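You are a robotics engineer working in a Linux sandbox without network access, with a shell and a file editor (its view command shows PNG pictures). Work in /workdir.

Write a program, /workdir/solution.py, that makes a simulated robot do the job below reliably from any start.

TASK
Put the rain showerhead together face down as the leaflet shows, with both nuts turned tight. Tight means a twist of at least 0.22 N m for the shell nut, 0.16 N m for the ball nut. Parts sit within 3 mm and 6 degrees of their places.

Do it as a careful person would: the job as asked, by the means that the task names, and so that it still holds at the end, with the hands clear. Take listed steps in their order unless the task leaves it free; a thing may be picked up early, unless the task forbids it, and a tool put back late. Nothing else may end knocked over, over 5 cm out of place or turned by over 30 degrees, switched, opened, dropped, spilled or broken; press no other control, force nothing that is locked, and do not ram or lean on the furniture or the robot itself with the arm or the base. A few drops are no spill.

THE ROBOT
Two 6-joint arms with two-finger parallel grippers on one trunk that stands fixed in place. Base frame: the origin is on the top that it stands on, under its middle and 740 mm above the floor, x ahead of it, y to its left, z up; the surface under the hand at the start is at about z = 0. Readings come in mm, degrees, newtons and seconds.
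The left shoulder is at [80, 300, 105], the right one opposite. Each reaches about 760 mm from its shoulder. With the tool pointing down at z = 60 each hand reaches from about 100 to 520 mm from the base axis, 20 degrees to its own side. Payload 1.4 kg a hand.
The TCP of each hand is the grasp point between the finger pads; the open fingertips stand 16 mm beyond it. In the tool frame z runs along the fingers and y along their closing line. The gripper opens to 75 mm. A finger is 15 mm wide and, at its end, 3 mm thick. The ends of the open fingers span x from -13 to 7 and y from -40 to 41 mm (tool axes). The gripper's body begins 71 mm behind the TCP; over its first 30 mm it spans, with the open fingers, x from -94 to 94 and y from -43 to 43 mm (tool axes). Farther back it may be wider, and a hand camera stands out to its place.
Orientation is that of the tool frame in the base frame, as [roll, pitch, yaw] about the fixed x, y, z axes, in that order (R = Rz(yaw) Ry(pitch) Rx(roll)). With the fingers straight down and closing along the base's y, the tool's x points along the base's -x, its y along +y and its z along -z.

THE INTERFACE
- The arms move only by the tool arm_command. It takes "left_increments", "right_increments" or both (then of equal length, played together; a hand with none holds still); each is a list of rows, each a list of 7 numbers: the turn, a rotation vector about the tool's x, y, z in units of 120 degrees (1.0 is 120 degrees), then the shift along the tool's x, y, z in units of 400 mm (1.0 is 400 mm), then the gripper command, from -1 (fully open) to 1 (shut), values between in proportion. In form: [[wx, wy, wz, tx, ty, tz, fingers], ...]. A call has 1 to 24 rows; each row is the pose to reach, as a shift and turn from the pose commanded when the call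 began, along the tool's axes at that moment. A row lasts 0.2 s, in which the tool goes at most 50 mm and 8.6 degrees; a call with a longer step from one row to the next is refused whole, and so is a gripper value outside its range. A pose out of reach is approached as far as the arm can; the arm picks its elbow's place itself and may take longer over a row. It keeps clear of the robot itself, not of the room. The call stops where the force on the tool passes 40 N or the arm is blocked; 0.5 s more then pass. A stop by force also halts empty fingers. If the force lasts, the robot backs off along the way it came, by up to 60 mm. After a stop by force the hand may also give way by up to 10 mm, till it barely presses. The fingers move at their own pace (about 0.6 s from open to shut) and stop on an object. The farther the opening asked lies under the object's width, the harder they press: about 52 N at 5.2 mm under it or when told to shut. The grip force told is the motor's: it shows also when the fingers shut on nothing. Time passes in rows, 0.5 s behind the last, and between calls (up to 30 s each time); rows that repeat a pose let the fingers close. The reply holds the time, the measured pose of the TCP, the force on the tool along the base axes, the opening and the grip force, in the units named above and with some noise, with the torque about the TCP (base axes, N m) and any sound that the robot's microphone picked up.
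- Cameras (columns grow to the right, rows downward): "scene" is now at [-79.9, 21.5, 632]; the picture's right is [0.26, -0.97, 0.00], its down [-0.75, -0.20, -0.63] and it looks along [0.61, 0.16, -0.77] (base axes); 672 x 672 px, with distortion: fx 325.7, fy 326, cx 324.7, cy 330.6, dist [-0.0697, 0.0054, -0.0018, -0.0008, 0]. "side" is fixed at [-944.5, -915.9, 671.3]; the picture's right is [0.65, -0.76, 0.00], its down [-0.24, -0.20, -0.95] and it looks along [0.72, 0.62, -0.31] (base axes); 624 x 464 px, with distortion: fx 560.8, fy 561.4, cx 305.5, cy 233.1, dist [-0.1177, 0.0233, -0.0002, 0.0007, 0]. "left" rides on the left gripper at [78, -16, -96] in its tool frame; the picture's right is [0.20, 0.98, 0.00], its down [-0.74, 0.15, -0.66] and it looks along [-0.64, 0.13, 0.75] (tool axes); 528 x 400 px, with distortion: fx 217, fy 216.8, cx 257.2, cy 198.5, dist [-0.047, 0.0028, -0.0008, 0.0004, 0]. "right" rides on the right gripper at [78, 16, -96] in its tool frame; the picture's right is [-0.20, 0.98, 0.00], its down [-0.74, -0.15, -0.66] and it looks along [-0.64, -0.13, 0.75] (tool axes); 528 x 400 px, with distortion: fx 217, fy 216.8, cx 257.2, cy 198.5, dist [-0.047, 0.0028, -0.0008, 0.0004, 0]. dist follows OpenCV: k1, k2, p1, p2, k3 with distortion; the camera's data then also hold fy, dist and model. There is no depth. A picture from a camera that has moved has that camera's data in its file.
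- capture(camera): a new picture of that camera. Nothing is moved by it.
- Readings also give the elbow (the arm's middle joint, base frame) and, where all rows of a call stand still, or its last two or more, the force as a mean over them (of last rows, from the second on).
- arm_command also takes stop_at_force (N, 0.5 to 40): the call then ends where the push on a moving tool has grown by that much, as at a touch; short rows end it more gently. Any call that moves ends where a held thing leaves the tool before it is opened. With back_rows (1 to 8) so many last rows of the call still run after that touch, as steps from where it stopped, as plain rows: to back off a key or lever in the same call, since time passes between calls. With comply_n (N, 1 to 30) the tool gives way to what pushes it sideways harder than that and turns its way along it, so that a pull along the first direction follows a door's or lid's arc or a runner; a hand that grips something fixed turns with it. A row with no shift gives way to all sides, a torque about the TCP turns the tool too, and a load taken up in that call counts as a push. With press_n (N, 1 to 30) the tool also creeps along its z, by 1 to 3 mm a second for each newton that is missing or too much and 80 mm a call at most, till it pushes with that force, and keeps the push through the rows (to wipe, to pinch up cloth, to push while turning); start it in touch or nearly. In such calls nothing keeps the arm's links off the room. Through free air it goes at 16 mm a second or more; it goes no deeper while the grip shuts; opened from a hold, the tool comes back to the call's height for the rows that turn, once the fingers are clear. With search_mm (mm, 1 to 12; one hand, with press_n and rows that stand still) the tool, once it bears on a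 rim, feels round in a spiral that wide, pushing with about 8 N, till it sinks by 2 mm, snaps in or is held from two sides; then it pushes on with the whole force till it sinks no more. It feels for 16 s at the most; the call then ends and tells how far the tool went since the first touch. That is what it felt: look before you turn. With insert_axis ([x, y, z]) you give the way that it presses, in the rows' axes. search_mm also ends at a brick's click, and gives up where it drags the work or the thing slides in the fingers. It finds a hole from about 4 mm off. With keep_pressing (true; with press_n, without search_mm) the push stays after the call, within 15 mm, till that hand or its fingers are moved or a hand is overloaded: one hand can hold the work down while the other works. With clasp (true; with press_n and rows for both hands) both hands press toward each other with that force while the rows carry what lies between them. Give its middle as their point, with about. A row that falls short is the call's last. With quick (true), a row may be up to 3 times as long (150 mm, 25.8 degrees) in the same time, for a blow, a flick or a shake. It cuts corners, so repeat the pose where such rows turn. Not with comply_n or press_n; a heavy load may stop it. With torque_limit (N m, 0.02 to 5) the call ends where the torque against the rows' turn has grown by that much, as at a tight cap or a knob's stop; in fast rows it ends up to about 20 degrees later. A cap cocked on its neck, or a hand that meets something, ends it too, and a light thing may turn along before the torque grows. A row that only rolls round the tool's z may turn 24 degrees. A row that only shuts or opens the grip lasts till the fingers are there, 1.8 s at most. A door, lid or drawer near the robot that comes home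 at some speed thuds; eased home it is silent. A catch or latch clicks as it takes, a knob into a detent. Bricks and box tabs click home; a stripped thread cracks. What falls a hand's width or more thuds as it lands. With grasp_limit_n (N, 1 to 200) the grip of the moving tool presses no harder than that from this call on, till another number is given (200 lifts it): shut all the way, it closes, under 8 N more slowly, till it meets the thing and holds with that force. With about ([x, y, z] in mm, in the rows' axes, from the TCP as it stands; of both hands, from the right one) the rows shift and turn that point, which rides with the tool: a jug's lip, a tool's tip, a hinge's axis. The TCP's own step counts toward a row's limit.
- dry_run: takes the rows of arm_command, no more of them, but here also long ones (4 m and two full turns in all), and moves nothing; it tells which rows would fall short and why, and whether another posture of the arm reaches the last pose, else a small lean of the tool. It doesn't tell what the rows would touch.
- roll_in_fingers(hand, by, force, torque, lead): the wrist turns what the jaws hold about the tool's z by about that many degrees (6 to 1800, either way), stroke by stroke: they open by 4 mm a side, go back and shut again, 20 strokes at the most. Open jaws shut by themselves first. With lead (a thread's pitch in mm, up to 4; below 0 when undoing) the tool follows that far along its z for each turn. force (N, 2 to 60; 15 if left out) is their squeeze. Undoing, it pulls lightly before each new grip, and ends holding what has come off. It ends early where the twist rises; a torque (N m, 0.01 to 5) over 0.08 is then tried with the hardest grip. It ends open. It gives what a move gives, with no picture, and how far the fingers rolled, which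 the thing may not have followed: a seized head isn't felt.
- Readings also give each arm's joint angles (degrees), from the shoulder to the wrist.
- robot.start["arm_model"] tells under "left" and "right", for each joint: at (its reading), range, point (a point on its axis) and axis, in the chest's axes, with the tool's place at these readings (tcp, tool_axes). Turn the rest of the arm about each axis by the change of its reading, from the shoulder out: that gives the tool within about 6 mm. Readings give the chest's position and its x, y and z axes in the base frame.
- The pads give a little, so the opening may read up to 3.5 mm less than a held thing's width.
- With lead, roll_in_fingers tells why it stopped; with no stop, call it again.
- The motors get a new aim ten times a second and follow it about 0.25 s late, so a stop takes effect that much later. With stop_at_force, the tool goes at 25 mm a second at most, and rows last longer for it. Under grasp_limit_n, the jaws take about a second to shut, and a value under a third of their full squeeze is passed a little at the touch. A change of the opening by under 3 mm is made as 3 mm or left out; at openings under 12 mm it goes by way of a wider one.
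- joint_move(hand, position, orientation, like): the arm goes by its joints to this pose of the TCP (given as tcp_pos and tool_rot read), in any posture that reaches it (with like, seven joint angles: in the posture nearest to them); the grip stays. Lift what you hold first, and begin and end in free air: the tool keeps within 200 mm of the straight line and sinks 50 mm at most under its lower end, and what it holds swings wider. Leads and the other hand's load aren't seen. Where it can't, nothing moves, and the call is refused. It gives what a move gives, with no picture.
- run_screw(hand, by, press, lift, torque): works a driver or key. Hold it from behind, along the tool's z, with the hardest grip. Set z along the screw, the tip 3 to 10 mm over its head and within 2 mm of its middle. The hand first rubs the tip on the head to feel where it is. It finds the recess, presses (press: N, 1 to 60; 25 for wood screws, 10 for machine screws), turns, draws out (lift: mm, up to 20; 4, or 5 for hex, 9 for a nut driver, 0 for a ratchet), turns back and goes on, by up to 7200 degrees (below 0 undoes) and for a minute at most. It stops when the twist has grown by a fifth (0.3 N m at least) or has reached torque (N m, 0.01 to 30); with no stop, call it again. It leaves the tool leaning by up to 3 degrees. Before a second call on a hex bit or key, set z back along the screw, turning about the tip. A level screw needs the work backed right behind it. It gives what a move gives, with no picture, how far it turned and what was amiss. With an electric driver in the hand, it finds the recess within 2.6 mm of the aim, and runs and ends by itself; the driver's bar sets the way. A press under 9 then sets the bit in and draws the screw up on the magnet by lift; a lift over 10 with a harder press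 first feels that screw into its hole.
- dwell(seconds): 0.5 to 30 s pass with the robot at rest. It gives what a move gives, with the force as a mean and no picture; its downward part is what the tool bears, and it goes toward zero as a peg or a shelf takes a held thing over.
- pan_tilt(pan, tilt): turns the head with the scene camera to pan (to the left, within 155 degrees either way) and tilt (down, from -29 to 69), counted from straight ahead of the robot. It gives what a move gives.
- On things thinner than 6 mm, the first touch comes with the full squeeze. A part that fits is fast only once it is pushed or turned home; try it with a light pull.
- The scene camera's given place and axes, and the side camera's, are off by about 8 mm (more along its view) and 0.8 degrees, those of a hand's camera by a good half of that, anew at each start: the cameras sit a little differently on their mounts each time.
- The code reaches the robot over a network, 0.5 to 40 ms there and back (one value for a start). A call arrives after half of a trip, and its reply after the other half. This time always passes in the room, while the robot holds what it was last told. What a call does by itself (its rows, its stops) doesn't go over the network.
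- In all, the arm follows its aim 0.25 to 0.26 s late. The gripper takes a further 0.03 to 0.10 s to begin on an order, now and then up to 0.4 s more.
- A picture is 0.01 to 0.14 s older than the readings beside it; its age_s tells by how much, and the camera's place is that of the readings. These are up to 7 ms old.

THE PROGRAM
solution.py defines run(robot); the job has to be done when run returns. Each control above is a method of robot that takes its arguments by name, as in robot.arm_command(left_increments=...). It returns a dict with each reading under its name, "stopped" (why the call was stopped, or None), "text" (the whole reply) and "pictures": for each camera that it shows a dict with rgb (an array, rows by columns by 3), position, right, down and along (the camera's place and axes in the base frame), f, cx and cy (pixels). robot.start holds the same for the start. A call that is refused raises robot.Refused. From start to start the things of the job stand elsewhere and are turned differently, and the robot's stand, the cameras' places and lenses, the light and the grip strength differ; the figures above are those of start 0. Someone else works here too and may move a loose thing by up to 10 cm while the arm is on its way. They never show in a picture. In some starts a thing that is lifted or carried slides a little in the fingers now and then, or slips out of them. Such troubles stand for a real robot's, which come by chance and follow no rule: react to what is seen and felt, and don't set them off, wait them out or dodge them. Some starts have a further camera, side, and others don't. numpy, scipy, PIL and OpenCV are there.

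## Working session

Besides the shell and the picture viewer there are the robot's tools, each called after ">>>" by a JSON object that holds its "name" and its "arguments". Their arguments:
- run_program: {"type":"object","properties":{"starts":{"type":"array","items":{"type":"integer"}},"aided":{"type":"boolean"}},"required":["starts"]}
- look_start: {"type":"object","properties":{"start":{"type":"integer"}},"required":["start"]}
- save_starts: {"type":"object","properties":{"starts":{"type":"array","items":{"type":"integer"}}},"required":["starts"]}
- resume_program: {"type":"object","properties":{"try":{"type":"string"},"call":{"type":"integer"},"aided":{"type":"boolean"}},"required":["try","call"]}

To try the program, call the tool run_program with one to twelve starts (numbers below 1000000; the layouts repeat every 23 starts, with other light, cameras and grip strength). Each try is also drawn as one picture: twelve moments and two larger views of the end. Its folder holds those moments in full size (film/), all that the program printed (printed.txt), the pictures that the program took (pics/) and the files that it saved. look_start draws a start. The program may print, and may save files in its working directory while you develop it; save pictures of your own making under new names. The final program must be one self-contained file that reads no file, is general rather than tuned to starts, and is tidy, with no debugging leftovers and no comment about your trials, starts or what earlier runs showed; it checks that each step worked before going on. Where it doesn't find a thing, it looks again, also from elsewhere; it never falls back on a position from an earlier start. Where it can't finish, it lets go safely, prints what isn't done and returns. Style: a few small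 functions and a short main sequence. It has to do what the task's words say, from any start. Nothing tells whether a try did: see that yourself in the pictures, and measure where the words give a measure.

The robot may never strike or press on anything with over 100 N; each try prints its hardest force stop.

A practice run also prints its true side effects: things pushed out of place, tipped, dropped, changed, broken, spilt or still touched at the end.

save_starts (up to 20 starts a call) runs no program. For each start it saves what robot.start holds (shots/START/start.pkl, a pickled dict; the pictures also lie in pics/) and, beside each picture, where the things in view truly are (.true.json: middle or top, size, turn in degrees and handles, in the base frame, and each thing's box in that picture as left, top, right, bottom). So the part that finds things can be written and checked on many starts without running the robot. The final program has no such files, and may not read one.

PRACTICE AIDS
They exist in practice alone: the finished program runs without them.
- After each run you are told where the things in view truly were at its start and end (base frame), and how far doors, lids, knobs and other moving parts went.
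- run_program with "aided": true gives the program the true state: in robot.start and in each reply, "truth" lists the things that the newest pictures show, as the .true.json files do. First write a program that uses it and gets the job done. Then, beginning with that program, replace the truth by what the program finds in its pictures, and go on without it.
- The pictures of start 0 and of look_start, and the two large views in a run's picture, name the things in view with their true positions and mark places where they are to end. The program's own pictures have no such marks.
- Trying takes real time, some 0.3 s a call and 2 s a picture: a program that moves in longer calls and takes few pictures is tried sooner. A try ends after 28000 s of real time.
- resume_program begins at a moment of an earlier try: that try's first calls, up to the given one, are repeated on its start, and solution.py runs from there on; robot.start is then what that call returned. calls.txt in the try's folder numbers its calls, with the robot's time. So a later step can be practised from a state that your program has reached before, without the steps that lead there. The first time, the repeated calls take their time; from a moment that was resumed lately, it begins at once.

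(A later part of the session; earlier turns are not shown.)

```bash
cd /workdir && cat src/c_vision.py src/d_world.py
```

```text
from b_shapes import *

# ---------------------------------------------------------------- pictures

HUES = {"red": (3, 11), "orange": (21, 10), "brass": (37, 12), "yellow": (44, 12),
        "green": (122, 35), "blue": (203, 25)}


def sample(image, pixels, how=cv2.INTER_LINEAR):
    flat = np.float32(pixels).reshape(len(pixels), -1, 2)
    values = cv2.remap(image, flat, None, how, borderMode=cv2.BORDER_REPLICATE)
    return values.reshape(pixels.shape[:-1] + image.shape[2:])


def ramp(value, low, high):
    return np.clip((value - low) / (high - low), 0, 1)


class Picture:
    """A camera picture with the grey of the table made neutral, and its edge directions."""

    def __init__(self, data):
        self.focal = np.array([data["f"], data.get("fy", data["f"])])
        self.centre = np.array([data["cx"], data["cy"]])
        self.lens = np.array(data.get("dist", [0.0] * 5), float)
        rgb = np.float32(data["rgb"])
        self.size = np.array(rgb.shape[1::-1])
        some = cv2.resize(rgb, (48, 48), interpolation=cv2.INTER_AREA).reshape(-1, 3) + 1
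        dark = some[some.sum(1) <= np.median(some.sum(1))]
        self.rgb = rgb / np.median(dark / dark.mean(1, keepdims=True), axis=0)
        self.level = np.median(dark.max(1))
        self.soft = cv2.GaussianBlur(self.rgb, (0, 0), 0.8)
        dx, dy = (cv2.Sobel(self.soft, -1, *order, scale=1 / 8) for order in ((1, 0), (0, 1)))
        tensor = [cv2.transform(product, np.full((1, 3), 1 / 3)) for product in (dx * dx, dy * dy, dx * dy)]
        xx, yy, xy = (cv2.GaussianBlur(t, (0, 0), 0.7) for t in tensor)
        self.grain = max(np.sqrt(np.percentile((xx + yy)[::4, ::4], 35)), 0.3)
        self.slope = np.sqrt(xx + yy)
        self.directions = np.dstack([xx - yy, 2 * xy]) / (xx + yy + (3 * self.grain) ** 2)[..., None]

    def project(self, points):
        x, y = np.clip(points[:, :2] / np.maximum(points[:, 2:], 1), -1.8, 1.8).T
        k1, k2, p1, p2, k3 = self.lens
        s = x * x + y * y
        radial = 1 + s * (k1 + s * (k2 + s * k3)) + 2 * (p1 * y + p2 * x)
        return np.c_[x * radial + p2 * s, y * radial + p1 * s] * self.focal + self.centre

    def ray(self, pixel):
        flat = ((pixel - self.centre) / self.focal).reshape(1, 1, 2)
        return unit(np.r_[cv2.undistortPoints(flat, np.eye(3), self.lens).ravel(), 1])

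    def shows(self, points, border=4):
        pixels = self.project(points)
        return (points[:, 2] > 20) & np.all((pixels > border) & (pixels < self.size - border), axis=1)

    def marks(self, T, marks):
        """Where marks appear, and the direction across them."""
        pixels = self.project(apply(T, marks[:, :3]))
        along = unit(self.project(apply(T, marks[:, :3] + 0.1 * marks[:, 3:6])) - pixels)
        return pixels, along[:, ::-1] * [1, -1]

    def likeness(self, colour, pixels):
        """From 0 to 1: how well the picture has this colour at rows of pixels."""
        hue, saturation, value = cv2.split(cv2.cvtColor(sample(self.soft, pixels), cv2.COLOR_RGB2HSV))
        if colour == "white":
            return ramp(value / self.level, 1.6, 2.3) * ramp(saturation, 0.4, 0.25)
        if colour == "black":
            return ramp(value / self.level, 1.8, 1.3) * ramp(saturation, 0.45, 0.3)
        middle, width = HUES[colour]
        return ramp(np.abs(wrap(hue - middle)), 1.5 * width, 0.7 * width) * ramp(saturation, 0.15, 0.3)

    def offsets(self, pixels, across, looks, reach):
        """For each mark: how far across it the best match lies, and how clear that is."""
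        steps = np.arange(-6.5, 6.6, 0.5)
        line = pixels[:, None] + steps[:, None] * across[:, None]
        beside = (across[:, ::-1] * [1, -1])[:, None] * 0.8
        strip = sum(sample(self.rgb, line + k * beside, cv2.INTER_CUBIC) for k in (-1, 0, 1)) / 3
        slope = norm(ndimage.gaussian_filter1d(strip, 1.3, axis=1, order=1)) * 2 / np.sqrt(3)
        grey = strip.mean(2)
        ridge = ndimage.gaussian_filter1d(grey, 1.6, axis=1) - ndimage.gaussian_filter1d(grey, 3.5, axis=1)
        response = np.choose(looks.astype(int)[:, None], [slope, ridge, -ridge])[:, 3:-3]
        before, here, after = response[:, :-2], response[:, 1:-1], response[:, 2:]
        peaks = np.maximum(here, 0) * (here >= before) * (here > after)
        best = np.arange(len(pixels)), (peaks * np.exp(-(steps[4:-4] / reach) ** 2)).argmax(1)
        between = (after - before)[best] / np.maximum((2 * here - before - after)[best], 1e-6) / 4
        clarity = peaks[best] ** 2 / (peaks[best] ** 2 + (4 * self.grain) ** 2)
        return steps[4:-4][best[1]] + np.clip(between, -0.25, 0.25), clarity

    def agreement(self, T, marks):
        """The share of the marks that the picture shows where T has them."""
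        offsets, clarity = self.offsets(*self.marks(T, marks), marks[:, 6], 1.5)
        return np.mean(clarity * (np.abs(offsets) < 0.8))

    def slide(self, T, marks, spread, colour=None, surface=()):
        """T moved across the picture, within its spread, to where the marks match best; and their score."""
        middle = marks[:, :3].mean(0, keepdims=True)
        centre = apply(T, middle)
        pixel = self.project(centre)[0]
        moves = np.array([self.project(apply(nudged(T, d), middle))[0] - pixel for d in np.eye(6)])
        spread = moves.T @ spread @ moves + np.eye(2)
        wide, high = np.minimum(3.5 * np.sqrt(np.diag(spread)), 45).astype(int)
        shifts = np.mgrid[-wide:wide + 1, -high:high + 1].reshape(2, -1).T
        distance = np.sum(shifts @ np.linalg.inv(spread) * shifts, axis=1)
        keep = (distance < 13) & ((shifts.sum(1) % 2 == 0) | (len(shifts) < 600))
        shifts, distance = shifts[keep], distance[keep]
        lines = marks[marks[:, 6] != DARK_LINE]
        pixels, across = self.marks(T, lines[::len(lines) // 120 + 1] if len(lines) else marks)
        x, y = across.T
        found = sample(self.directions, pixels[:, None] + shifts)
        score = np.einsum("msk,mk->s", found, np.c_[x * x - y * y, 2 * x * y]) / len(pixels)
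        if colour and len(surface):
            score += 0.6 * (self.likeness(colour, self.project(apply(T, surface))[:, None] + shifts).mean(0) - 1)
        best = np.argmax(score - 0.012 * distance)
        return pose(self.ray(pixel + shifts[best]) * norm(centre) - centre[0]) @ T, score[best]

    def refine(self, T, marks, expected, spread):
        """Fits T to the marks' matches. Gives it with what they tell of it, and the share that agrees."""
        prior = np.linalg.inv(spread + np.diag([0.3] * 3 + [0.1] * 3))
        for reach in (3.0, 2.5, 2.0, 1.5, 1.5, None):
            pixels, across = self.marks(T, marks)
            offsets, clarity = self.offsets(pixels, across, marks[:, 6], reach or 1.5)
            shifted = [self.project(apply(T, marks[:, :3] + axis)) - pixels for axis in np.eye(3) * 0.1]
            pull = np.einsum("amk,mk->ma", shifted, across) * 10
            slopes = np.c_[pull, np.radians(np.cross(marks[:, :3], pull))]
            weights = clarity / (1 + (offsets / (0.33 * (reach or 1.5))) ** 2)
            weighted = slopes.T * weights / (0.3 ** 2 * (1 + weights.sum() / 20))
            information, tug = weighted @ slopes, weighted @ offsets
            if reach:
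                T = nudged(T, np.linalg.solve(information + prior, tug + prior @ difference(T, expected)))
        change = difference(expected, T)
        return SimpleNamespace(T=T, information=information, tug=tug, marks=marks, surprise=change @ prior @ change,
                               agreement=np.mean(clarity * (np.abs(offsets) < 0.8)))
from c_vision import *

# ------------------------------------------------- what is known, and how well
# One Kalman filter holds the arms' errors, the cameras' mounts and the parts' poses.

CELL = 3.0
TABLE = np.moveaxis(np.mgrid[-90:930:CELL, -870:990:CELL, 0:1][..., 0], 0, 2)


class Trouble(Exception):
    """A step did not work out."""


def carried(T):
    """Takes a small shift and turn from T's own axes to those of its parent."""
    R = T[:3, :3]
    A = np.kron(np.eye(2), R)
    A[:3, 3:] = np.radians(np.cross(T[:3, 3], R.T).T)
    return A


class Body:
    """Something whose pose T is counted from its parent: the room, a hand or the plate."""

    def __init__(self, world, T, sigmas, parent=None):
        self.world, self.T, self.parent = world, T, parent
        self.slot = world.add(self, sigmas)

    def pose(self):
        return self.parent.pose() @ self.T if self.parent else self.T

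    def position(self):
        return self.pose()[:3, 3]

    def hangs_from(self, other):
        return self.parent is other or bool(self.parent and self.parent.hangs_from(other))

    def adjust(self, change):
        """Corrects the pose; gives how its unknowns are counted from there."""
        step = nudged(np.eye(4), change)
        self.T = self.T @ step
        return carried(inverse(step))

    def freedom(self):
        return np.eye(6)

    def motions(self):
        """How the body moves in the room with each unknown of the filter."""
        J = self.parent.motions() if self.parent else np.zeros((6, len(self.world.spread)))
        J[:, self.slot] += carried(self.pose()) @ self.freedom()
        return J

    def seen_from(self, other=None):
        """Its pose as counted from another body, and how that changes with each unknown."""
        T, J = self.pose(), self.motions()
        if other is None:
            return T, carried(inverse(T)) @ J
        return inverse(other.pose()) @ T, carried(inverse(T)) @ (J - other.motions())

    def loosen(self, sigmas):
        self.world.spread[self.slot, self.slot] += np.diag(np.square(sigmas))

    def loosen_along(self, change):
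        self.world.spread[self.slot, self.slot] += np.outer(change, change)

    def reset(self, T, sigmas, parent=None):
        self.T, self.parent = T, parent
        self.world.spread[self.slot] = self.world.spread[:, self.slot] = 0
        self.loosen(sigmas)

    def attach(self, parent):
        F = np.eye(len(self.world.spread))
        self.T, F[self.slot] = self.seen_from(parent)
        self.parent, self.world.spread = parent, F @ self.world.spread @ F.T

    def assume(self, other, T, sigmas):
        """Takes in that the body is at T from the other, within sigmas along and about its own axes."""
        self.world.learn(self, other, T, np.diag(np.asarray(sigmas, float) ** -2))


class Part(Body):
    def __init__(self, world, name):
        super().__init__(world, np.eye(4), np.zeros(6))
        self.name, self.shape, self.known, self.squash = name, SHAPES[name], False, 0.0
        self.upset = self.fallen = False    # whether it may have fallen over, and whether it has

    def position(self):
        return apply(self.pose(), self.shape.middle) - self.shape.middle

    def stir(self, sideways, upward, askew, turned):
        """Loosens the pose along and about the room's axes."""
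        axes = np.kron(np.eye(2), self.pose()[:3, :3])
        turned *= bool(self.shape.period) or abs(axes[2, 2]) < 0.7
        for axis, sigma in zip(axes, (sideways, sideways, upward, askew, askew, turned)):
            self.loosen_along(axis * sigma)

    def forget(self):
        self.known, self.fallen, self.squash = False, False, 0.0
        self.reset(self.pose(), np.zeros(6))

    def doubted(self, why):
        """Forgets the part, distrusts the place where it was thought to be, and gives the trouble to raise."""
        self.world.doubts.append((self.name, self.position()))
        self.forget()
        return Trouble(f"the {self.name} is {why}")

    def squashed(self, marks):
        """The marks as the fingers, which close along y, press them out of shape."""
        across = self.T[1, :3]
        return marks - np.outer((marks[:, :3] - self.shape.middle) @ across * self.squash, np.r_[across, 0, 0, 0, 0])


class World:
    def __init__(self):
        self.bodies, self.spread = [], np.zeros((0, 0))
        self.arms, self.done, self.doubts, self.failed_grasps = [], [], [], []
        self.parts = [Part(self, name) for name in SHAPES for _ in range(6 if name == "nozzle pad" else 1)]
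        self.plate, self.head, self.table = self.parts[0], None, None
        self.backdrop = 1000 - TABLE[..., 0]

    def before_backdrop(self, places):
        """How far places lie in front of the foot of the leaflet and the wall."""
        cells = np.moveaxis((places - TABLE[0, 0])[..., :2] / CELL + 0.5, -1, 0).astype(int)
        return self.backdrop.flat[np.ravel_multi_index(cells, self.backdrop.shape, mode="clip")]

    def beyond_table(self, places):
        """How far places lie outside the stretch of table on which the parts were laid out."""
        return 0 if self.table is None else (places[..., :2] @ self.table[:, :2].T + self.table[:, 2]).max(-1)

    def assembly(self):
        return [self.plate] + [part for part in self.parts if part.parent is self.plate]

    def missing(self):
        return [part for part in self.parts if not part.known]

    def add(self, body, sigmas):
        self.bodies.append(body)
        self.spread = block_diag(self.spread, np.diag(np.square(sigmas)))
        return slice(len(self.spread) - len(sigmas), len(self.spread))

    def learn(self, body, other, T, information, tug=0):
        """Takes in that the body was found at T as counted from the other."""
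        done = np.zeros(len(self.spread))
        for rounds_left in (2, 1, 0):
            expected, H = body.seen_from(other)
            gain = self.spread @ H.T @ np.linalg.inv(np.eye(6) + information @ H @ self.spread @ H.T)
            change = gain @ (information @ (difference(expected, T) + H @ done) + tug) - done
            settled = np.abs(change).max() < 0.7 or not rounds_left
            spread = self.spread - settled * gain @ information @ (H @ self.spread)
            F = block_diag(*[each.adjust(change[each.slot]) for each in self.bodies])
            self.spread, done = F @ (spread + spread.T) @ F.T / 2, F @ (done + change)
            if settled:
                break

    def solids(self):
        solids = [(part.pose(), part.shape) for part in self.parts if part.known]
        for arm in self.arms:
            solids += [(arm.pose() @ pose([0, side * arm.gap / 2, 0]), FINGERS[side]) for side in FINGERS]
            solids += [(arm.pose(), PALM), (np.eye(4), arm.links())]
        return solids

    def in_sight(self, points, eye, screens=()):
        free = np.ones(len(points), bool)
        for T, solid in [*self.solids(), *screens]:
            if free.any():
                free[free] = ~solid.hides(*(apply(inverse(T), p) for p in (points[free], eye)))
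        return free

    def showing(self, picture, camera, part, T):
        """The marks and the surface points that show of a part at T from the camera."""
        marks, points = part.shape.outline(inverse(T)[:3, 3]), part.shape.points
        screens = [(self.plate.pose(), RIBS)] * (self.plate.known and part is not self.plate)
        both = apply(T, np.vstack([marks[:, :3], points]))
        free = picture.shows(both) & self.in_sight(apply(camera.pose(), both), camera.position(), screens)
        return part.squashed(marks[free[:len(marks)]]), points[free[len(marks):]]

    def match(self, picture, camera, part, guesses=((0,) * 6,)):
        """Fits the part to the picture near where it is expected; None if too little of it shows."""
        expected, H = part.seen_from(camera)
        spread, shape, tries = H @ self.spread @ H.T, part.shape, []
        if not picture.shows(apply(expected, [shape.middle]), -shape.radius / 2)[0]:
            return None
        for T in [nudged(expected, guess) for guess in guesses]:
            marks, surface = self.showing(picture, camera, part, T)
            if len(marks) >= 14:
                tries.append((*picture.slide(T, marks, spread, shape.colour, surface), marks, surface))
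        if not tries:
            return None
        T, _, marks, surface = max(tries, key=lambda each: each[1])
        found = picture.refine(T, marks, expected, spread)
        if shape.period == 60 and spread[5, 5] > 25:
            T = max((found.T @ upright(0, yaw) for yaw in np.arange(-30, 30, 1.2)), key=lambda T: picture.agreement(T, shape.marks))
            turned = self.showing(picture, camera, part, T)[0]
            found = picture.refine(T, turned, expected, spread) if len(turned) >= 14 else found
        depth = np.r_[inverse(found.T)[:3, 3] * (0.002 + part.squash / 5), 0, 0, 0]
        blur = np.eye(6) + found.information @ np.outer(depth, depth)
        found.information, found.tug = np.linalg.solve(blur, found.information), np.linalg.solve(blur, found.tug)
        found.colour = 1.0
        if shape.colour and len(surface):
            found.colour = picture.likeness(shape.colour, picture.project(apply(found.T, surface))[None]).mean()
        window = np.sqrt(np.trace(spread[:3, :3]))
        proven = found.agreement > 0.4 + 0.02 * min(window, 6) and len(found.marks) > min(1.8 * window, 40)
        found.good = proven and found.colour > 0.5 and found.surprise < 25
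        return found

    def observe(self, picture, camera, parts, guesses=((0,) * 6,)):
        """Learns from each of the parts that the picture shows where expected, and gives those."""
        seen = []
        for part in parts:
            found = self.match(picture, camera, part, guesses)
            if found and found.good:
                self.learn(part, camera, found.T, found.information, found.tug)
                seen.append(part)
        return seen
```

```bash
cd /workdir && cat src/e_arm.py
```

```text
from d_world import *

# -------------------------------------------------------------------- arms

FRICTION = np.array([0.4, 0.38, 0.55, 0.75, 0.6, 0.6])    # how far a joint trails its aim
BINDING = np.array([0, 0.08, 0.08, 0.5, 0.5, 0.5])        # and how much farther for each N m
STIFFNESS = np.repeat([1.4, 0.175], 3)                    # N m for each degree short of its aim
OFFSET = np.array([0, 0.7, 1.0, 3.5, 2.0, 4.0])           # how far its zero may be out
SAG = np.array([0, 0.04, 0.04, 0.35, 0.7, 0.3])           # how far it gives for each N m
BACKLASH = np.array([0.11, 0.04, 0, 0.05, 0.09, 0.09])
WANDER = np.array([0.08, 0.06, 0.06, 0.1, 0.1, 0.1])      # what these leave unexplained
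WRIST_DRAG = 0.26                                         # N m that a pressing hand may lose in rolling
FIXTURES = [(0, 0, 50, 700)] + [(x, y, 72, 150) for x, y, _ in BASES.values()]    # x, y, radius, height


def camera_pose(data):
    U, _, V = np.linalg.svd(np.array([data["right"], data["down"], data["along"]], float).T)
    return pose(data["position"], U @ V)


def eased(*stops, pace=1.0):
    """A path through sets of joint angles that slows down gently at each."""
    path = []
    for start, end in zip(stops, stops[1:]):
        distance, angle = norm(difference(forward(start), forward(end)).reshape(2, 3))
        count = int(max(distance / 40, np.abs(end - start).max() / 9, angle / 10) / pace) + 2 * (end is not start)
        path += [start + (end - start) * (1 - np.cos(np.pi * (k + 1) / count)) / 2 for k in range(count)]
    return path or [stops[-1]]


def above(T, height):
    """A pose, as counted from the arm's foot, raised by that height; near the shoulder it also moves outward."""
    return pose(height * (UP + heading(bearing(T[:3, 3])) * (norm(T[:2, 3]) < 185) / 4)) @ T


class Arm(Body):
    """An arm; as a body it is the tool frame, where it truly is."""

    def __init__(self, world, robot, hand):
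        self.robot, self.hand, self.base = robot, hand, BASES[hand]
        self.inward = -np.sign(self.base[1])
        foot = Body(world, pose(self.base, turn([0.15, -0.9, 0])), np.zeros(6))
        super().__init__(world, np.eye(4), np.zeros(24), foot)
        self.doubt(1)
        self.errors = np.array([np.zeros(6), SAG, -BACKLASH, np.zeros(6)])
        self.lead, self.least_kick = np.array([-FRICTION, FRICTION]), np.array([[1.3, 1.1]] * 2)
        self.q = self.aim = self.angles(robot.start)
        self.side, self.fingers, self.load = np.zeros(6), -1.0, None
        self.read(robot.start)
        mount = inverse(pose(self.base) @ forward(self.q)) @ camera_pose(robot.start["pictures"][hand])
        self.camera = Body(world, mount, [3.5, 3.5, 7, 0.35, 0.35, 0.35], self)

    def doubt(self, share):
        """Allows for that share of the errors that such an arm may have."""
        self.parent.loosen(share * np.array([12, 8, 5, 0.3, 0.4, 0.7]))
        self.loosen(share * np.r_[OFFSET, SAG / 2 + 0.02, [0.04] * 6, WANDER])

    def angles(self, reply):
        R = Rotation.from_euler("xyz", reply[self.hand + "_tool_rot"], degrees=True).as_matrix()
        return joints_for(pose(reply[self.hand + "_tcp_pos"] - self.base, R))

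    def read(self, reply):
        q = self.angles(reply)
        kept = 0.95 * np.exp(-np.abs(q - self.q) / 15)
        scale = np.ones(len(self.world.spread))
        scale[self.slot][-6:] = kept
        self.world.spread *= np.outer(scale, scale)
        self.errors[3] *= kept
        self.loosen(np.r_[np.zeros(18), WANDER * np.sqrt(1 - kept ** 2)])
        self.side, self.q = self.causes(q)[2], q
        self.gap, self.squeeze = reply[self.hand + "_finger_gap"], reply[self.hand + "_gripper_force"]
        self.adjust(np.zeros(24))

    def causes(self, q):
        return np.array([np.ones(6), gravity_torques(q), np.clip(self.side + (q - self.q) / 0.2, -1, 1), np.ones(6)])

    def true_angles(self, q):
        return q + np.sum(self.errors * self.causes(q), axis=0)

    def adjust(self, change):
        self.errors += change.reshape(4, 6)
        self.T = forward(self.true_angles(self.q))
        return np.eye(24)

    def freedom(self):
        q = self.true_angles(self.q)
        J = np.array([difference(self.T, forward(q + step)) for step in np.eye(6) * 0.01]).T * 100
        return np.hstack([J * cause for cause in self.causes(self.q)])

    def pose_at(self, q):
        return self.parent.T @ forward(self.true_angles(q))

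    def joints_to(self, T):
        wanted = joints_for(inverse(self.parent.T) @ T)
        q = wanted - (self.true_angles(self.q) - self.q)
        return q + wanted - self.true_angles(q)

    def look(self, *parts):
        """Takes a picture and learns from the parts; gives those that were found."""
        self.picture = Picture(self.robot.capture(camera=self.hand)["pictures"][self.hand])
        return self.world.observe(self.picture, self.camera, parts)

    def regain_bearings(self, *parts):
        """For parts that weren't found where expected: if one shows clearly near by, it is the arm that is out."""
        world, spread = self.world, self.world.spread.copy()
        self.doubt(0.5)
        for part in parts:
            found = world.match(self.picture, self.camera, part)
            if found and found.good and found.agreement > 0.7 and len(found.marks) > 100:
                return world.learn(part, self.camera, found.T, found.information, found.tug)
        world.spread = spread

    def links(self):
        joints = np.vstack([np.zeros(3), chain(self.q)[0][:4]]) + self.base
        joints = np.vstack([joints, apply(self.pose(), [(-44, 0, -105), (70, 0, -120)])])
        centres = np.linspace(joints[:-1], joints[1:], 8).reshape(-1, 3)
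        return Balls(np.c_[centres, np.tile([55, 48, 48, 42, 42, 25], 8)])

    def room(self, q, gap=None, ignore=()):
        """The least distance from the hand at q, and what it holds, to anything else."""
        balls = gripper_balls(self.gap if gap is None else gap, self.inward)
        if self.load:
            rim = apply(self.load.T, circle(self.load.shape.radius * 0.9, 0)[::2, :3])
            balls = np.vstack([balls, np.c_[rim, np.zeros(len(rim))], np.r_[self.load.T[:3, 3], 0]])
        centres, radii = apply(self.pose_at(q), balls[:, :3]), balls[:, 3]
        posts = FIXTURES[:1]
        for part in self.world.parts:
            if part.known and part not in ignore and not part.hangs_from(self):
                x, y, z = part.position()
                posts += [(x, y, radius, z + height) for radius, height in part.shape.tiers]
        for other in self.world.arms:
            if other is not self and other not in ignore:
                theirs = gripper_balls(other.gap, other.inward)
                posts += [(x, y, radius + 60, 500) for (x, y, _), radius in zip(apply(other.pose(), theirs[:, :3]), theirs[:, 3])]
        posts = np.array(posts)
        beside, over = norm(centres[:, None, :2] - posts[:, :2]) - posts[:, 2], centres[:, 2:] - posts[:, 3]
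        shoulder, elbow = chain(q)[0][:2]
        limbs = apply(self.parent.T, [UP * 30, UP * 70, *np.linspace(shoulder, elbow, 8)])
        to_limbs = (norm(centres[:, None] - limbs).min(1) - 45 - radii)[radii > 0]
        to_table = centres[:, 2] + 25 * (balls[:, 2] > -40)
        to_backdrop = self.world.before_backdrop(centres) + centres[:, 2] / 4
        return min(to_limbs.min(), np.min([np.maximum(beside, over).min(1), to_table, to_backdrop] - radii))

    def clears_body(self, path):
        """Whether the robot lets the hand take a path, also somewhat nearer to its own foot or to the mast."""
        poses = [forward(path[round(k)]) for k in np.linspace(0, len(path) - 1, 25)[1:]]
        for post in (np.zeros(3), -self.base):
            ways = np.array([(post - T[:3, 3]) * [1, 1, 0] for T in poses])
            if norm(ways).min() < 220:
                nearer = [joints_for(pose(min(2 * k, 9) * unit(ways[k])) @ T) for k, T in enumerate(poses)]
                if "robot's body" in self.robot.dry_run(**self.rows(nearer))["text"]:
                    return False
        return True

    def rows(self, aims):
        steps = np.array([difference(forward(self.aim), forward(q)) for q in aims])
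        return {self.hand + "_increments": np.c_[steps[:, 3:] / 120, steps[:, :3] / 400, [self.fingers] * len(aims)].tolist()}

    def call(self, control, **arguments):
        try:
            reply = getattr(self.robot, control)(**arguments)
        except self.robot.Refused as refusal:
            self.aim = self.q
            raise Trouble(f"the {self.hand} arm refused: {refusal}") from refusal
        for arm in self.world.arms:
            arm.read(reply)
        return reply

    def set_aim(self, aim):
        """Aims at joint angles outright, whatever the arm was aiming at before."""
        T = pose(self.base) @ forward(aim)
        angles = Rotation.from_matrix(T[:3, :3]).as_euler("xyz", degrees=True)
        self.call("joint_move", hand=self.hand, position=T[:3, 3].tolist(), orientation=angles.tolist())
        self.aim = aim

    def play(self, aims, **options):
        aims = np.clip(aims, JOINT_LOW, JOINT_HIGH)
        for chunk in np.array_split(aims, (len(aims) + 23) // 24):
            reply = self.call("arm_command", **self.rows(chunk), **options)
            self.aim = chunk[-1]
            if reply["stopped"] or "out of reach" in reply["text"]:
                self.set_aim(self.q)
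                raise Trouble(f"the {self.hand} arm stopped: {reply['stopped'] or 'out of reach'}")

    def led(self, q, sides):
        """The aim that takes the joints to q when they come from these sides."""
        return q + self.lead.mean(0) + sides * (np.ptp(self.lead, axis=0) / 2 + BINDING * np.abs(gravity_torques(q)))

    def follow(self, path, free=True):
        """Goes through joint angles, leading each joint by its friction; in free air that is learnt anew."""
        path = np.vstack([self.q, path])
        steps = np.diff(path, axis=0)
        sides = np.sign(steps) * (np.ptp(path, axis=0) > 0.25)
        aims = [self.led(path[0], 0.6 * sides[0]), *map(self.led, path[1:], sides)]
        self.play(aims + aims[-1:], quick=True)
        if free:
            if np.any(np.abs(self.q - path[-1]) > np.repeat([1.3, 2.5], 3)):
                self.set_aim(self.aim)
            if np.any(norm(difference(forward(self.q), forward(path[-1])).reshape(2, 3)) > [32, 7]):
                self.set_aim(self.q)
                raise Trouble(f"something is in the way of the {self.hand} arm")
            trail = self.aim - self.q - np.outer([-1, 1], BINDING * np.abs(gravity_torques(self.q)))
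            moved = self.q - path[-min(len(path), 5)]
            self.lead += 0.3 * (trail - self.lead) * [moved < -0.3, moved > 0.3]
            self.lead = np.clip([np.minimum(self.lead[0], trail[0] + 0.2), np.maximum(self.lead[1], trail[1] - 0.2)], -2, 2)

    def straight(self, T, pace=12.0, free=True):
        start = self.pose()
        change = difference(start, T)
        count = int(max(norm(change[:3]) / pace, norm(change[3:]) / 6)) + 2
        self.follow([self.joints_to(nudged(start, change * (k + 1) / count)) for k in range(count)], free)

    def lifted(self, q, height):
        """Joint angles with the TCP at least that high: straight above, or else by leaning back."""
        T = forward(q)
        rise = height - T[2, 3]
        if rise < 5:
            return q
        higher = joints_for(above(T, rise))
        if spare_travel(higher) > 3 and higher[2] > 25:
            return higher
        return self.lifted(q - [0, 4, 0, 1, 0, 0], height)

    def drawn_in(self, q, reach):
        """Joint angles with the hand drawn in to about that reach, to swing round."""
        T = forward(q)
        ways = np.arange(norm(T[:2, 3]) - reach, 45, -20)
        nearer = [joints_for(pose(-heading(bearing(T[:3, 3])) * way) @ T) for way in ways]
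        return next((each for each in nearer if each[2] < 145), q)

    def routes(self, goal, height):
        """The stops on the way to the goal, to swing round at that height: drawn in, or in the posture of either end."""
        hanging = self.position()[2] - self.load.position()[2] if self.load else TIP[2]
        start, end = (self.lifted(q, height + hanging) for q in (self.q, goal))
        swings = [[self.drawn_in(q, reach) for q in (start, end)] for reach in (345, 290)]
        swings += [[np.r_[start[0], end[1:]]], [np.r_[end[0], start[1:]]]]
        direct = [[]] * bool(height == 0 or abs(end[0] - start[0]) < 12)
        return [[self.q, start, *stops, end, goal] for stops in direct + swings * (height > 0)]

    def travel(self, T):
        """Goes to T over or round whatever is in the way."""
        goal, best, most = self.joints_to(T), None, -ANY
        needed = min(18, self.room(self.q) - 2, self.room(goal) - 2)
        heights = (0, 52, 75, 100, 125, 150, 175)[int(norm((T - self.pose())[:2, 3]) > 50):]
        for stops in (stops for height in heights for stops in self.routes(goal, height)):
            path = eased(*stops, pace=0.5)
            room = min(needed, *map(self.room, path))
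            if room > most and not self.clears_body(path):
                room -= 100
            if room > most:
                best, most = stops, room
            if room == needed:
                break
        self.follow(eased(*best, pace=0.6 if self.load else 1))

    def wrist_correction(self, T, point):
        """The turns of shoulder, wrist pitch and wrist yaw that take a point of the tool to where T has it."""
        here = apply(self.pose(), point)
        q = self.true_angles(self.q)
        J = np.array([apply(self.parent.T @ forward(q + 0.1 * np.eye(6)[j]), point) - here for j in (1, 3, 4)]).T * 10
        turns = np.linalg.solve(J, apply(T, point) - here)
        return turns, turns * norm(J.T)

    def poise(self, T, point, height, tolerance):
        """Waits that high over T, so that the shoulder alone brings the point down on its place."""
        for attempt in range(14):
            turns, misses = self.wrist_correction(T, point)
            goal = self.pose_at(self.joints_to(T) - [0, height * turns[0] / misses[0], 0, 0, 0, 0])
            askew = np.abs(difference(self.pose(), goal)[3:]).max()
            if misses[0] < 2 or attempt < 4 and (askew > 1.5 or abs(misses[0] - height) > 3 or norm(misses[1:]) > 5):
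                self.straight(goal)
            elif np.abs(misses[1:]).max() > tolerance:
                self.nudge(np.clip(turns[1:], -0.8, 0.8) * (np.abs(misses[1:]) > 0.7 * tolerance))
            else:
                break

    def nudge(self, turns):
        """Pitches and yaws the wrist a little. A joint can't creep, so it gets a short kick."""
        start, still, sides = self.pose(), self.led(self.q, 0), np.sign(turns)
        which = (sides > 0).astype(int), [0, 1]
        kick = np.r_[0, 0, 0, sides * self.least_kick[which] + 2.3 * turns, 0]
        self.play([still, still + kick, still], quick=True)
        short = (turns + self.wrist_correction(start, TIP)[0][1:]) * sides
        self.least_kick[which] = np.clip(self.least_kick[which] + np.clip(1.5 * short, -0.3, 0.3), 0.5, 2.5)

    def height_over(self, T, point):
        return (apply(self.pose(), point) - apply(T, point))[2]

    def dip(self, T, point, beyond=0.0):
        """Lowers the shoulder till the point is as low as T has it, or beyond; gives the height left."""
        turns, misses = self.wrist_correction(raised(T, -beyond), point)
        self.follow([self.q + [0, turns[0] * share, 0, 0, 0, 0] for share in (0.4, 0.75, 1)], free=not beyond)
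        return self.height_over(T, point)

    def rise(self, height):
        """Goes up, as far as it can, till the TCP is that high."""
        for lift in np.arange(height - self.position()[2], 3, -5):
            T = pose(self.base) @ above(pose(-self.base) @ self.pose(), lift)
            if spare_travel(self.joints_to(T)) > 0:
                return self.straight(T)

    def pressing(self, q, point, force):
        """How far the aim has to lie beyond q for a point of the tool to press down with that force."""
        heights = [apply(self.pose_at(q + step), point)[2] for step in np.eye(7, 6)]
        return -force * np.degrees(np.subtract(heights[:6], heights[6])) / 1000 / STIFFNESS

    def bear_down(self, path, force):
        """Goes through joint angles while the fingertips press down with that force."""
        aims = [self.led(q, sides) + self.pressing(q, TIP, force) for q, sides in zip(path[1:], np.sign(np.diff(path, axis=0)))]
        self.play(aims + aims[-1:], quick=True)

    def relax(self):
        self.play(np.linspace(self.aim, self.led(self.q, 0), 4)[1:], quick=True)

    def press(self, T, point, force):
        """Presses down toward T and eases off; gives the height left."""
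        q = self.joints_to(T)
        self.play(np.linspace(self.aim, self.led(q, 0) + self.pressing(q, point, force), 6)[[1, 2, 3, 4, 5, 5]], quick=True)
        left = self.height_over(T, point)
        self.relax()
        return left

    def open(self, gap=75.0):
        """Opens the fingers, and only then lifts the limit on their squeeze."""
        was_shut, self.fingers = self.fingers == 1, 1 - min(gap, 75) / 37.5
        if was_shut:
            self.play([self.aim])
        self.play([self.aim] * 2, grasp_limit_n=200)

    def shut(self, force):
        self.fingers = 1.0
        self.play([self.aim] * 3, grasp_limit_n=force)


def rest(arm):
    facing = -5 * arm.inward
    T = pointing(arm.base + heading(facing) * 190 + UP * 140, facing, 10)
    if norm(T[:3, 3] - arm.position()) > 20:
        arm.travel(T)
```

```bash
cd /workdir && cat src/f_survey.py
```

```text
from e_arm import *

# ---------------------------------------------------------- finding things

FROM_BASE = np.min([norm(TABLE - base) for base in BASES.values()], axis=0)
WORK_SPOT = np.array([230.0, 0.0, 0.0])    # both hands reach it from straight above

# The share of its marks that has to agree before a patch is taken for the part.
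PROOF = {"face plate": 0.44, "jet ring": 0.56, "spreader disc": 0.64, "back shell": 0.7,
         "shell nut": 0.7, "ball seat": 0.68, "ball joint": 0.55, "ball nut": 0.65, "inlet strainer": 0.48}

# How far a part may be tilted after a fall: cocked on something, on its side or upside down.
TILTS = {"spreader disc": (9, 18), "back shell": (9, 18), "flow limiter": (90, 180), "ball seat": (90,),
         "ball joint": (95,), "ball nut": (90, 180), "inlet strainer": (66, 90, 180)}

# Outlooks for a hand's camera: the arm's swing and the hand's twist toward the middle, its lean and its reach.
NEAR_OUTLOOKS = [(15, 20, 0, 230), (40, -40, 5, 230), (25, 50, 20, 260), (-5, -25, 15, 270)]
FAR_OUTLOOKS = [(-30, 0, 10, 200), (-70, 0, 10, 200), (-70, 80, 0, 190), (-20, 95, 0, 190), (5, 0, 30, 340),
                (50, 50, 0, 200), (50, -95, 0, 190), (0, -95, 0, 190)]


class Head(Body):
    """The head with the scene camera."""

    def __init__(self, world, robot):
        super().__init__(world, np.eye(4), np.zeros(6))
        self.robot, self.camera = robot, Body(world, np.eye(4), [6, 6, 10, 0.6, 0.6, 0.6], self)

    def pan(self, angle):
        self.robot.pan_tilt(pan=angle, tilt=52)

    def look(self, *parts):
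        data = self.robot.capture(camera="scene")["pictures"]["scene"]
        self.reset(camera_pose(data), [1, 1, 1, 0.1, 0.1, 0.1])
        self.picture = Picture(data)
        return self.world.observe(self.picture, self.camera, parts)


def calibrate_mount(arm):
    """Finds how the camera sits on the hand from the outline of the fingers, held up against the room."""
    facing = 15 * arm.inward
    arm.follow(eased(arm.q, joints_for(pointing(heading(facing) * 230 + UP * 330, facing, 65))))
    for depths in (np.arange(-18, 19, 3), [0]):
        arm.look()
        expected, H = arm.seen_from(arm.camera)
        spread = H @ arm.world.spread @ H.T
        marks = mirrored(FINGER_EDGES + np.eye(7)[1] * arm.gap / 2)
        tries = [arm.picture.slide(raised(expected, depth), marks, spread) for depth in depths]
        found = arm.picture.refine(max(tries, key=lambda each: each[1])[0], marks, expected, spread)
        if found.agreement > 0.6:
            arm.world.learn(arm, arm.camera, found.T, found.information, found.tug)


def ring_mean(image, inner, outer):
    reach = int(outer / CELL) + 1
    distance = np.hypot(*np.mgrid[-reach:reach + 1, -reach:reach + 1]) * CELL
    kernel = ramp(distance, outer + 1.5, outer - 1.5) * ramp(distance, inner - 2, inner + 1)
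    return cv2.filter2D(np.float32(image), -1, kernel / kernel.sum())


def clearance(world, places, but=()):
    """How far places on the table are from the nearest thing."""
    things = FIXTURES + [(*part.position()[:2], part.shape.radius, 0) for part in world.parts
                         if part.known and part.parent is None and part not in but]
    distances = [norm(places[..., :2] - [x, y]) - radius for x, y, radius, _ in things]
    return np.min([*distances, world.before_backdrop(places)], axis=0)


def is_vacant(part, places):
    """Whether a part may lie at these places. After a fall it may lie over smaller ones, or close beside a pad."""
    if not part.upset:
        return clearance(part.world, places) > part.shape.radius / 3
    others = [each for each in part.world.parts if each.shape.radius < part.shape.radius - 30 or each.shape.slab and not part.shape.slab]
    return clearance(part.world, places, others) > 4


def patches(eye, part):
    """The likeliest places for a part, with a score: patches of its size and colour with bare table round them."""
    picture, shape = eye.picture, part.shape
    height = min(0.7 * shape.height, 20) if shape.radius < 30 else 7
    points = apply(inverse(eye.camera.pose()), TABLE.reshape(-1, 3) + UP * height)
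    shown = (picture.shows(points) & (norm(points) < (3 + shape.radius / 75) * picture.focal[0])).reshape(FROM_BASE.shape)
    pixels = picture.project(points).reshape(*shown.shape, 2)
    _, saturation, value = cv2.split(cv2.cvtColor(sample(picture.soft, pixels), cv2.COLOR_RGB2HSV))
    level = np.median(np.r_[value[shown & (FROM_BASE < 500) & (TABLE[..., 0] > 100)], 60])
    grey, bright = ramp(saturation, 0.3, 0.15) * shown, ramp(value / level, 1.4, 1.9)
    bare = grey * (1 - bright)
    if shape.colour == "black":
        like = ramp(value * ring_mean(bare, 30, 50) / (ring_mean(value * bare, 30, 50) + 0.01), 0.97, 0.8) * bare
    elif shape.colour:
        like = picture.likeness(shape.colour, pixels) * shown
    else:
        like = np.maximum(bright, ramp(sample(picture.slope, pixels) / level, 0.04, 0.1)) * cv2.erode(grey, np.ones((3, 3)))
        like *= cv2.dilate(bright * grey, np.ones((int(shape.radius / 2) | 1,) * 2))
    rim = shape.radius + 4 + height * 0.8
    inside = ring_mean(like, shape.profile[:, 0].min() * (height < 10), 24 if shape.slab else shape.radius)
    around = ring_mean(bare * (1 - like), rim, rim + 12) / np.maximum(ring_mean(shown, rim, rim + 12), 0.7)
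    score = np.minimum(inside, 0.5 + inside / 3) * ramp(around, 0.3, 1) * (FROM_BASE < 870)
    peaks = (score == ndimage.maximum_filter(score, int(shape.radius / CELL) + 9)) & (score > 0.25)
    peaks[peaks] = shown[peaks] & is_vacant(part, TABLE[peaks])
    peaks[peaks] = eye.world.in_sight(TABLE[peaks] + UP * height, eye.camera.position())
    best = np.argsort(-score[peaks])[:8 if shape.slab else 4]
    return zip(score[peaks][best], TABLE[peaks][best])


def lies(part, place):
    """The poses in which a part may lie at a place."""
    return [part.shape.resting(place, angle, direction) for angle in (0, *TILTS.get(part.name, ()) * part.upset)
            for direction in range(0, 360, max(540 // (angle % 180 or 1), 10))]


def leeway(T):
    """How uncertain the height and the tilt are of a part that lies like this."""
    return 4 if 1 < tilt(T) < 45 else 0.05


def try_at(eye, part, T, slack=2):
    """Fits a part that is not found yet to the picture, as lying about at T."""
    period, loose = part.shape.period, max(leeway(T), 1)
    part.reset(inverse(eye.camera.pose()) @ T, np.zeros(6), eye.camera)
    part.stir(slack + part.shape.radius / 12, loose, loose, period or 5)
    part.loosen_along(np.r_[inverse(part.T)[:3, 3] * 0.015, 0, 0, 0])
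    part.known = True
    yaws = np.arange(0, period or 1, 12) - period / 2
    found = part.world.match(eye.picture, eye.camera, part, np.outer(yaws, np.eye(6)[5]))
    part.forget()
    return found


def adopt(eye, part, T, found):
    """Takes the part to be where it was found, lying like T."""
    seen = eye.camera.pose() @ found.T
    part.reset(part.shape.resting(apply(seen, part.shape.middle), round(tilt(T)), bearing(seen[:3, 1]) - 90), np.zeros(6))
    part.stir(50, leeway(T) * 2, leeway(T), 20)
    part.world.learn(part, eye.camera, found.T, found.information, found.tug)
    part.known, part.fallen = bool(is_vacant(part, part.position())), bool(tilt(T) > 45)


def discover(eye):
    """Looks in the eye's newest picture for the parts that are not found yet."""
    world, finds = eye.world, []
    for name, part in {part.name: part for part in world.missing()}.items():
        for score, place in patches(eye, part):
            doubts = sum(name == other and norm(place - where) < 25 for other, where in world.doubts)
            astray = ramp(world.beyond_table(place), 80, 160)
            needed = PROOF.get(name, 0.55) + max(0.65 - score, 0) / 2 + 0.1 * (doubts + astray)
            for T in lies(part, place):
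                found = try_at(eye, part, T)
                if found and found.colour > 0.5 and len(found.marks) > 0.45 * len(part.shape.marks):
                    finds.append((found.agreement - needed - (0.08 + 0.2 * astray) * (tilt(T) > 1), name, T, found))
    for merit, name, T, found in sorted(finds, key=lambda each: -each[0]):
        part = next((part for part in world.missing() if part.name == name), None)
        if merit > 0 and part and is_vacant(part, apply(eye.camera.pose() @ found.T, part.shape.middle)):
            adopt(eye, part, T, found)


def scan(eye):
    """Takes a picture, gets its bearings from the parts that it knows, and looks for the others."""
    def order(part):
        return part.shape.colour not in HUES, part.name == "nozzle pad", norm(part.position() - eye.camera.position())

    known = sorted((part for part in eye.world.parts if part.known and part.parent is None and
                    (order(part)[2] < 520 or isinstance(eye, Head) and not order(part)[0])), key=order)
    if not eye.look(*known) and isinstance(eye, Arm):
        eye.regain_bearings(*known)
    discover(eye)


def scan_from_head(world, pans=(5, 45, -35)):
    for pan in pans:
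        if world.missing():
            world.head.pan(pan)
            scan(world.head)


def scan_from_hand(arm, swing, twist, lean, reach):
    arm.fingers = -1.0
    arm.travel(pointing(arm.base + heading(swing * arm.inward) * reach + UP * 150, (swing + twist) * arm.inward, lean))
    scan(arm)


def map_backdrop(head):
    """Maps where the leaflet and the wall rise from the table: they are bright, and far larger than any part."""
    head.pan(0)
    head.look(*[part for part in head.world.parts if part.known and part.shape.colour in HUES])
    pixels = head.picture.project(apply(inverse(head.camera.pose()), TABLE.reshape(-1, 3)))
    value = sample(head.picture.soft, pixels.reshape(*FROM_BASE.shape, 2)).max(2)
    between_arms = (TABLE[..., 0] > 300) & (np.abs(TABLE[..., 1]) < 0.8 * TABLE[..., 0])
    level = np.median(value[norm(TABLE - WORK_SPOT) < 250])
    bright = ring_mean((value > 1.6 * level) & between_arms & (clearance(head.world, TABLE) > 8), 0, 9) > 0.5
    bright = cv2.morphologyEx(np.uint8(ndimage.binary_fill_holes(bright)), cv2.MORPH_OPEN, cv2.getStructuringElement(cv2.MORPH_ELLIPSE, (11, 11)))
    _, labels, sizes, _ = cv2.connectedComponentsWithStats(bright)
    tall = (bright > 0) & (sizes[labels, cv2.CC_STAT_AREA] > (180 / CELL) ** 2)
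    head.world.backdrop = CELL * (ndimage.distance_transform_edt(~tall) - ndimage.distance_transform_edt(tall))


def search(world):
    """Looks from more and more places till every part is found."""
    for arm in world.arms:
        rest(arm)
    scan_from_head(world)
    for arm in world.arms:
        for outlook in FAR_OUTLOOKS + NEAR_OUTLOOKS:
            if world.missing():
                scan_from_hand(arm, *outlook)
                scan_from_head(world, [-35 * arm.inward])
        rest(arm)


def survey(world):
    """Finds the parts, and by them how far the arms' readings are out."""
    starts = [arm.robot.start[arm.hand + "_tcp_pos"] for arm in world.arms]
    for arm in world.arms:
        arm.set_aim(arm.q - [0, 4, 0, 0, 0, 0])
        calibrate_mount(arm)
        rest(arm)
    scan_from_head(world)
    for arm in world.arms:
        for outlook in NEAR_OUTLOOKS:
            scan_from_hand(arm, *outlook)
        rest(arm)
    search(world)
    map_backdrop(world.head)
    corners = [part.position() for part in world.parts if part.known] + starts + list(BASES.values())
    world.table = ConvexHull(np.array(corners)[:, :2]).equations
```

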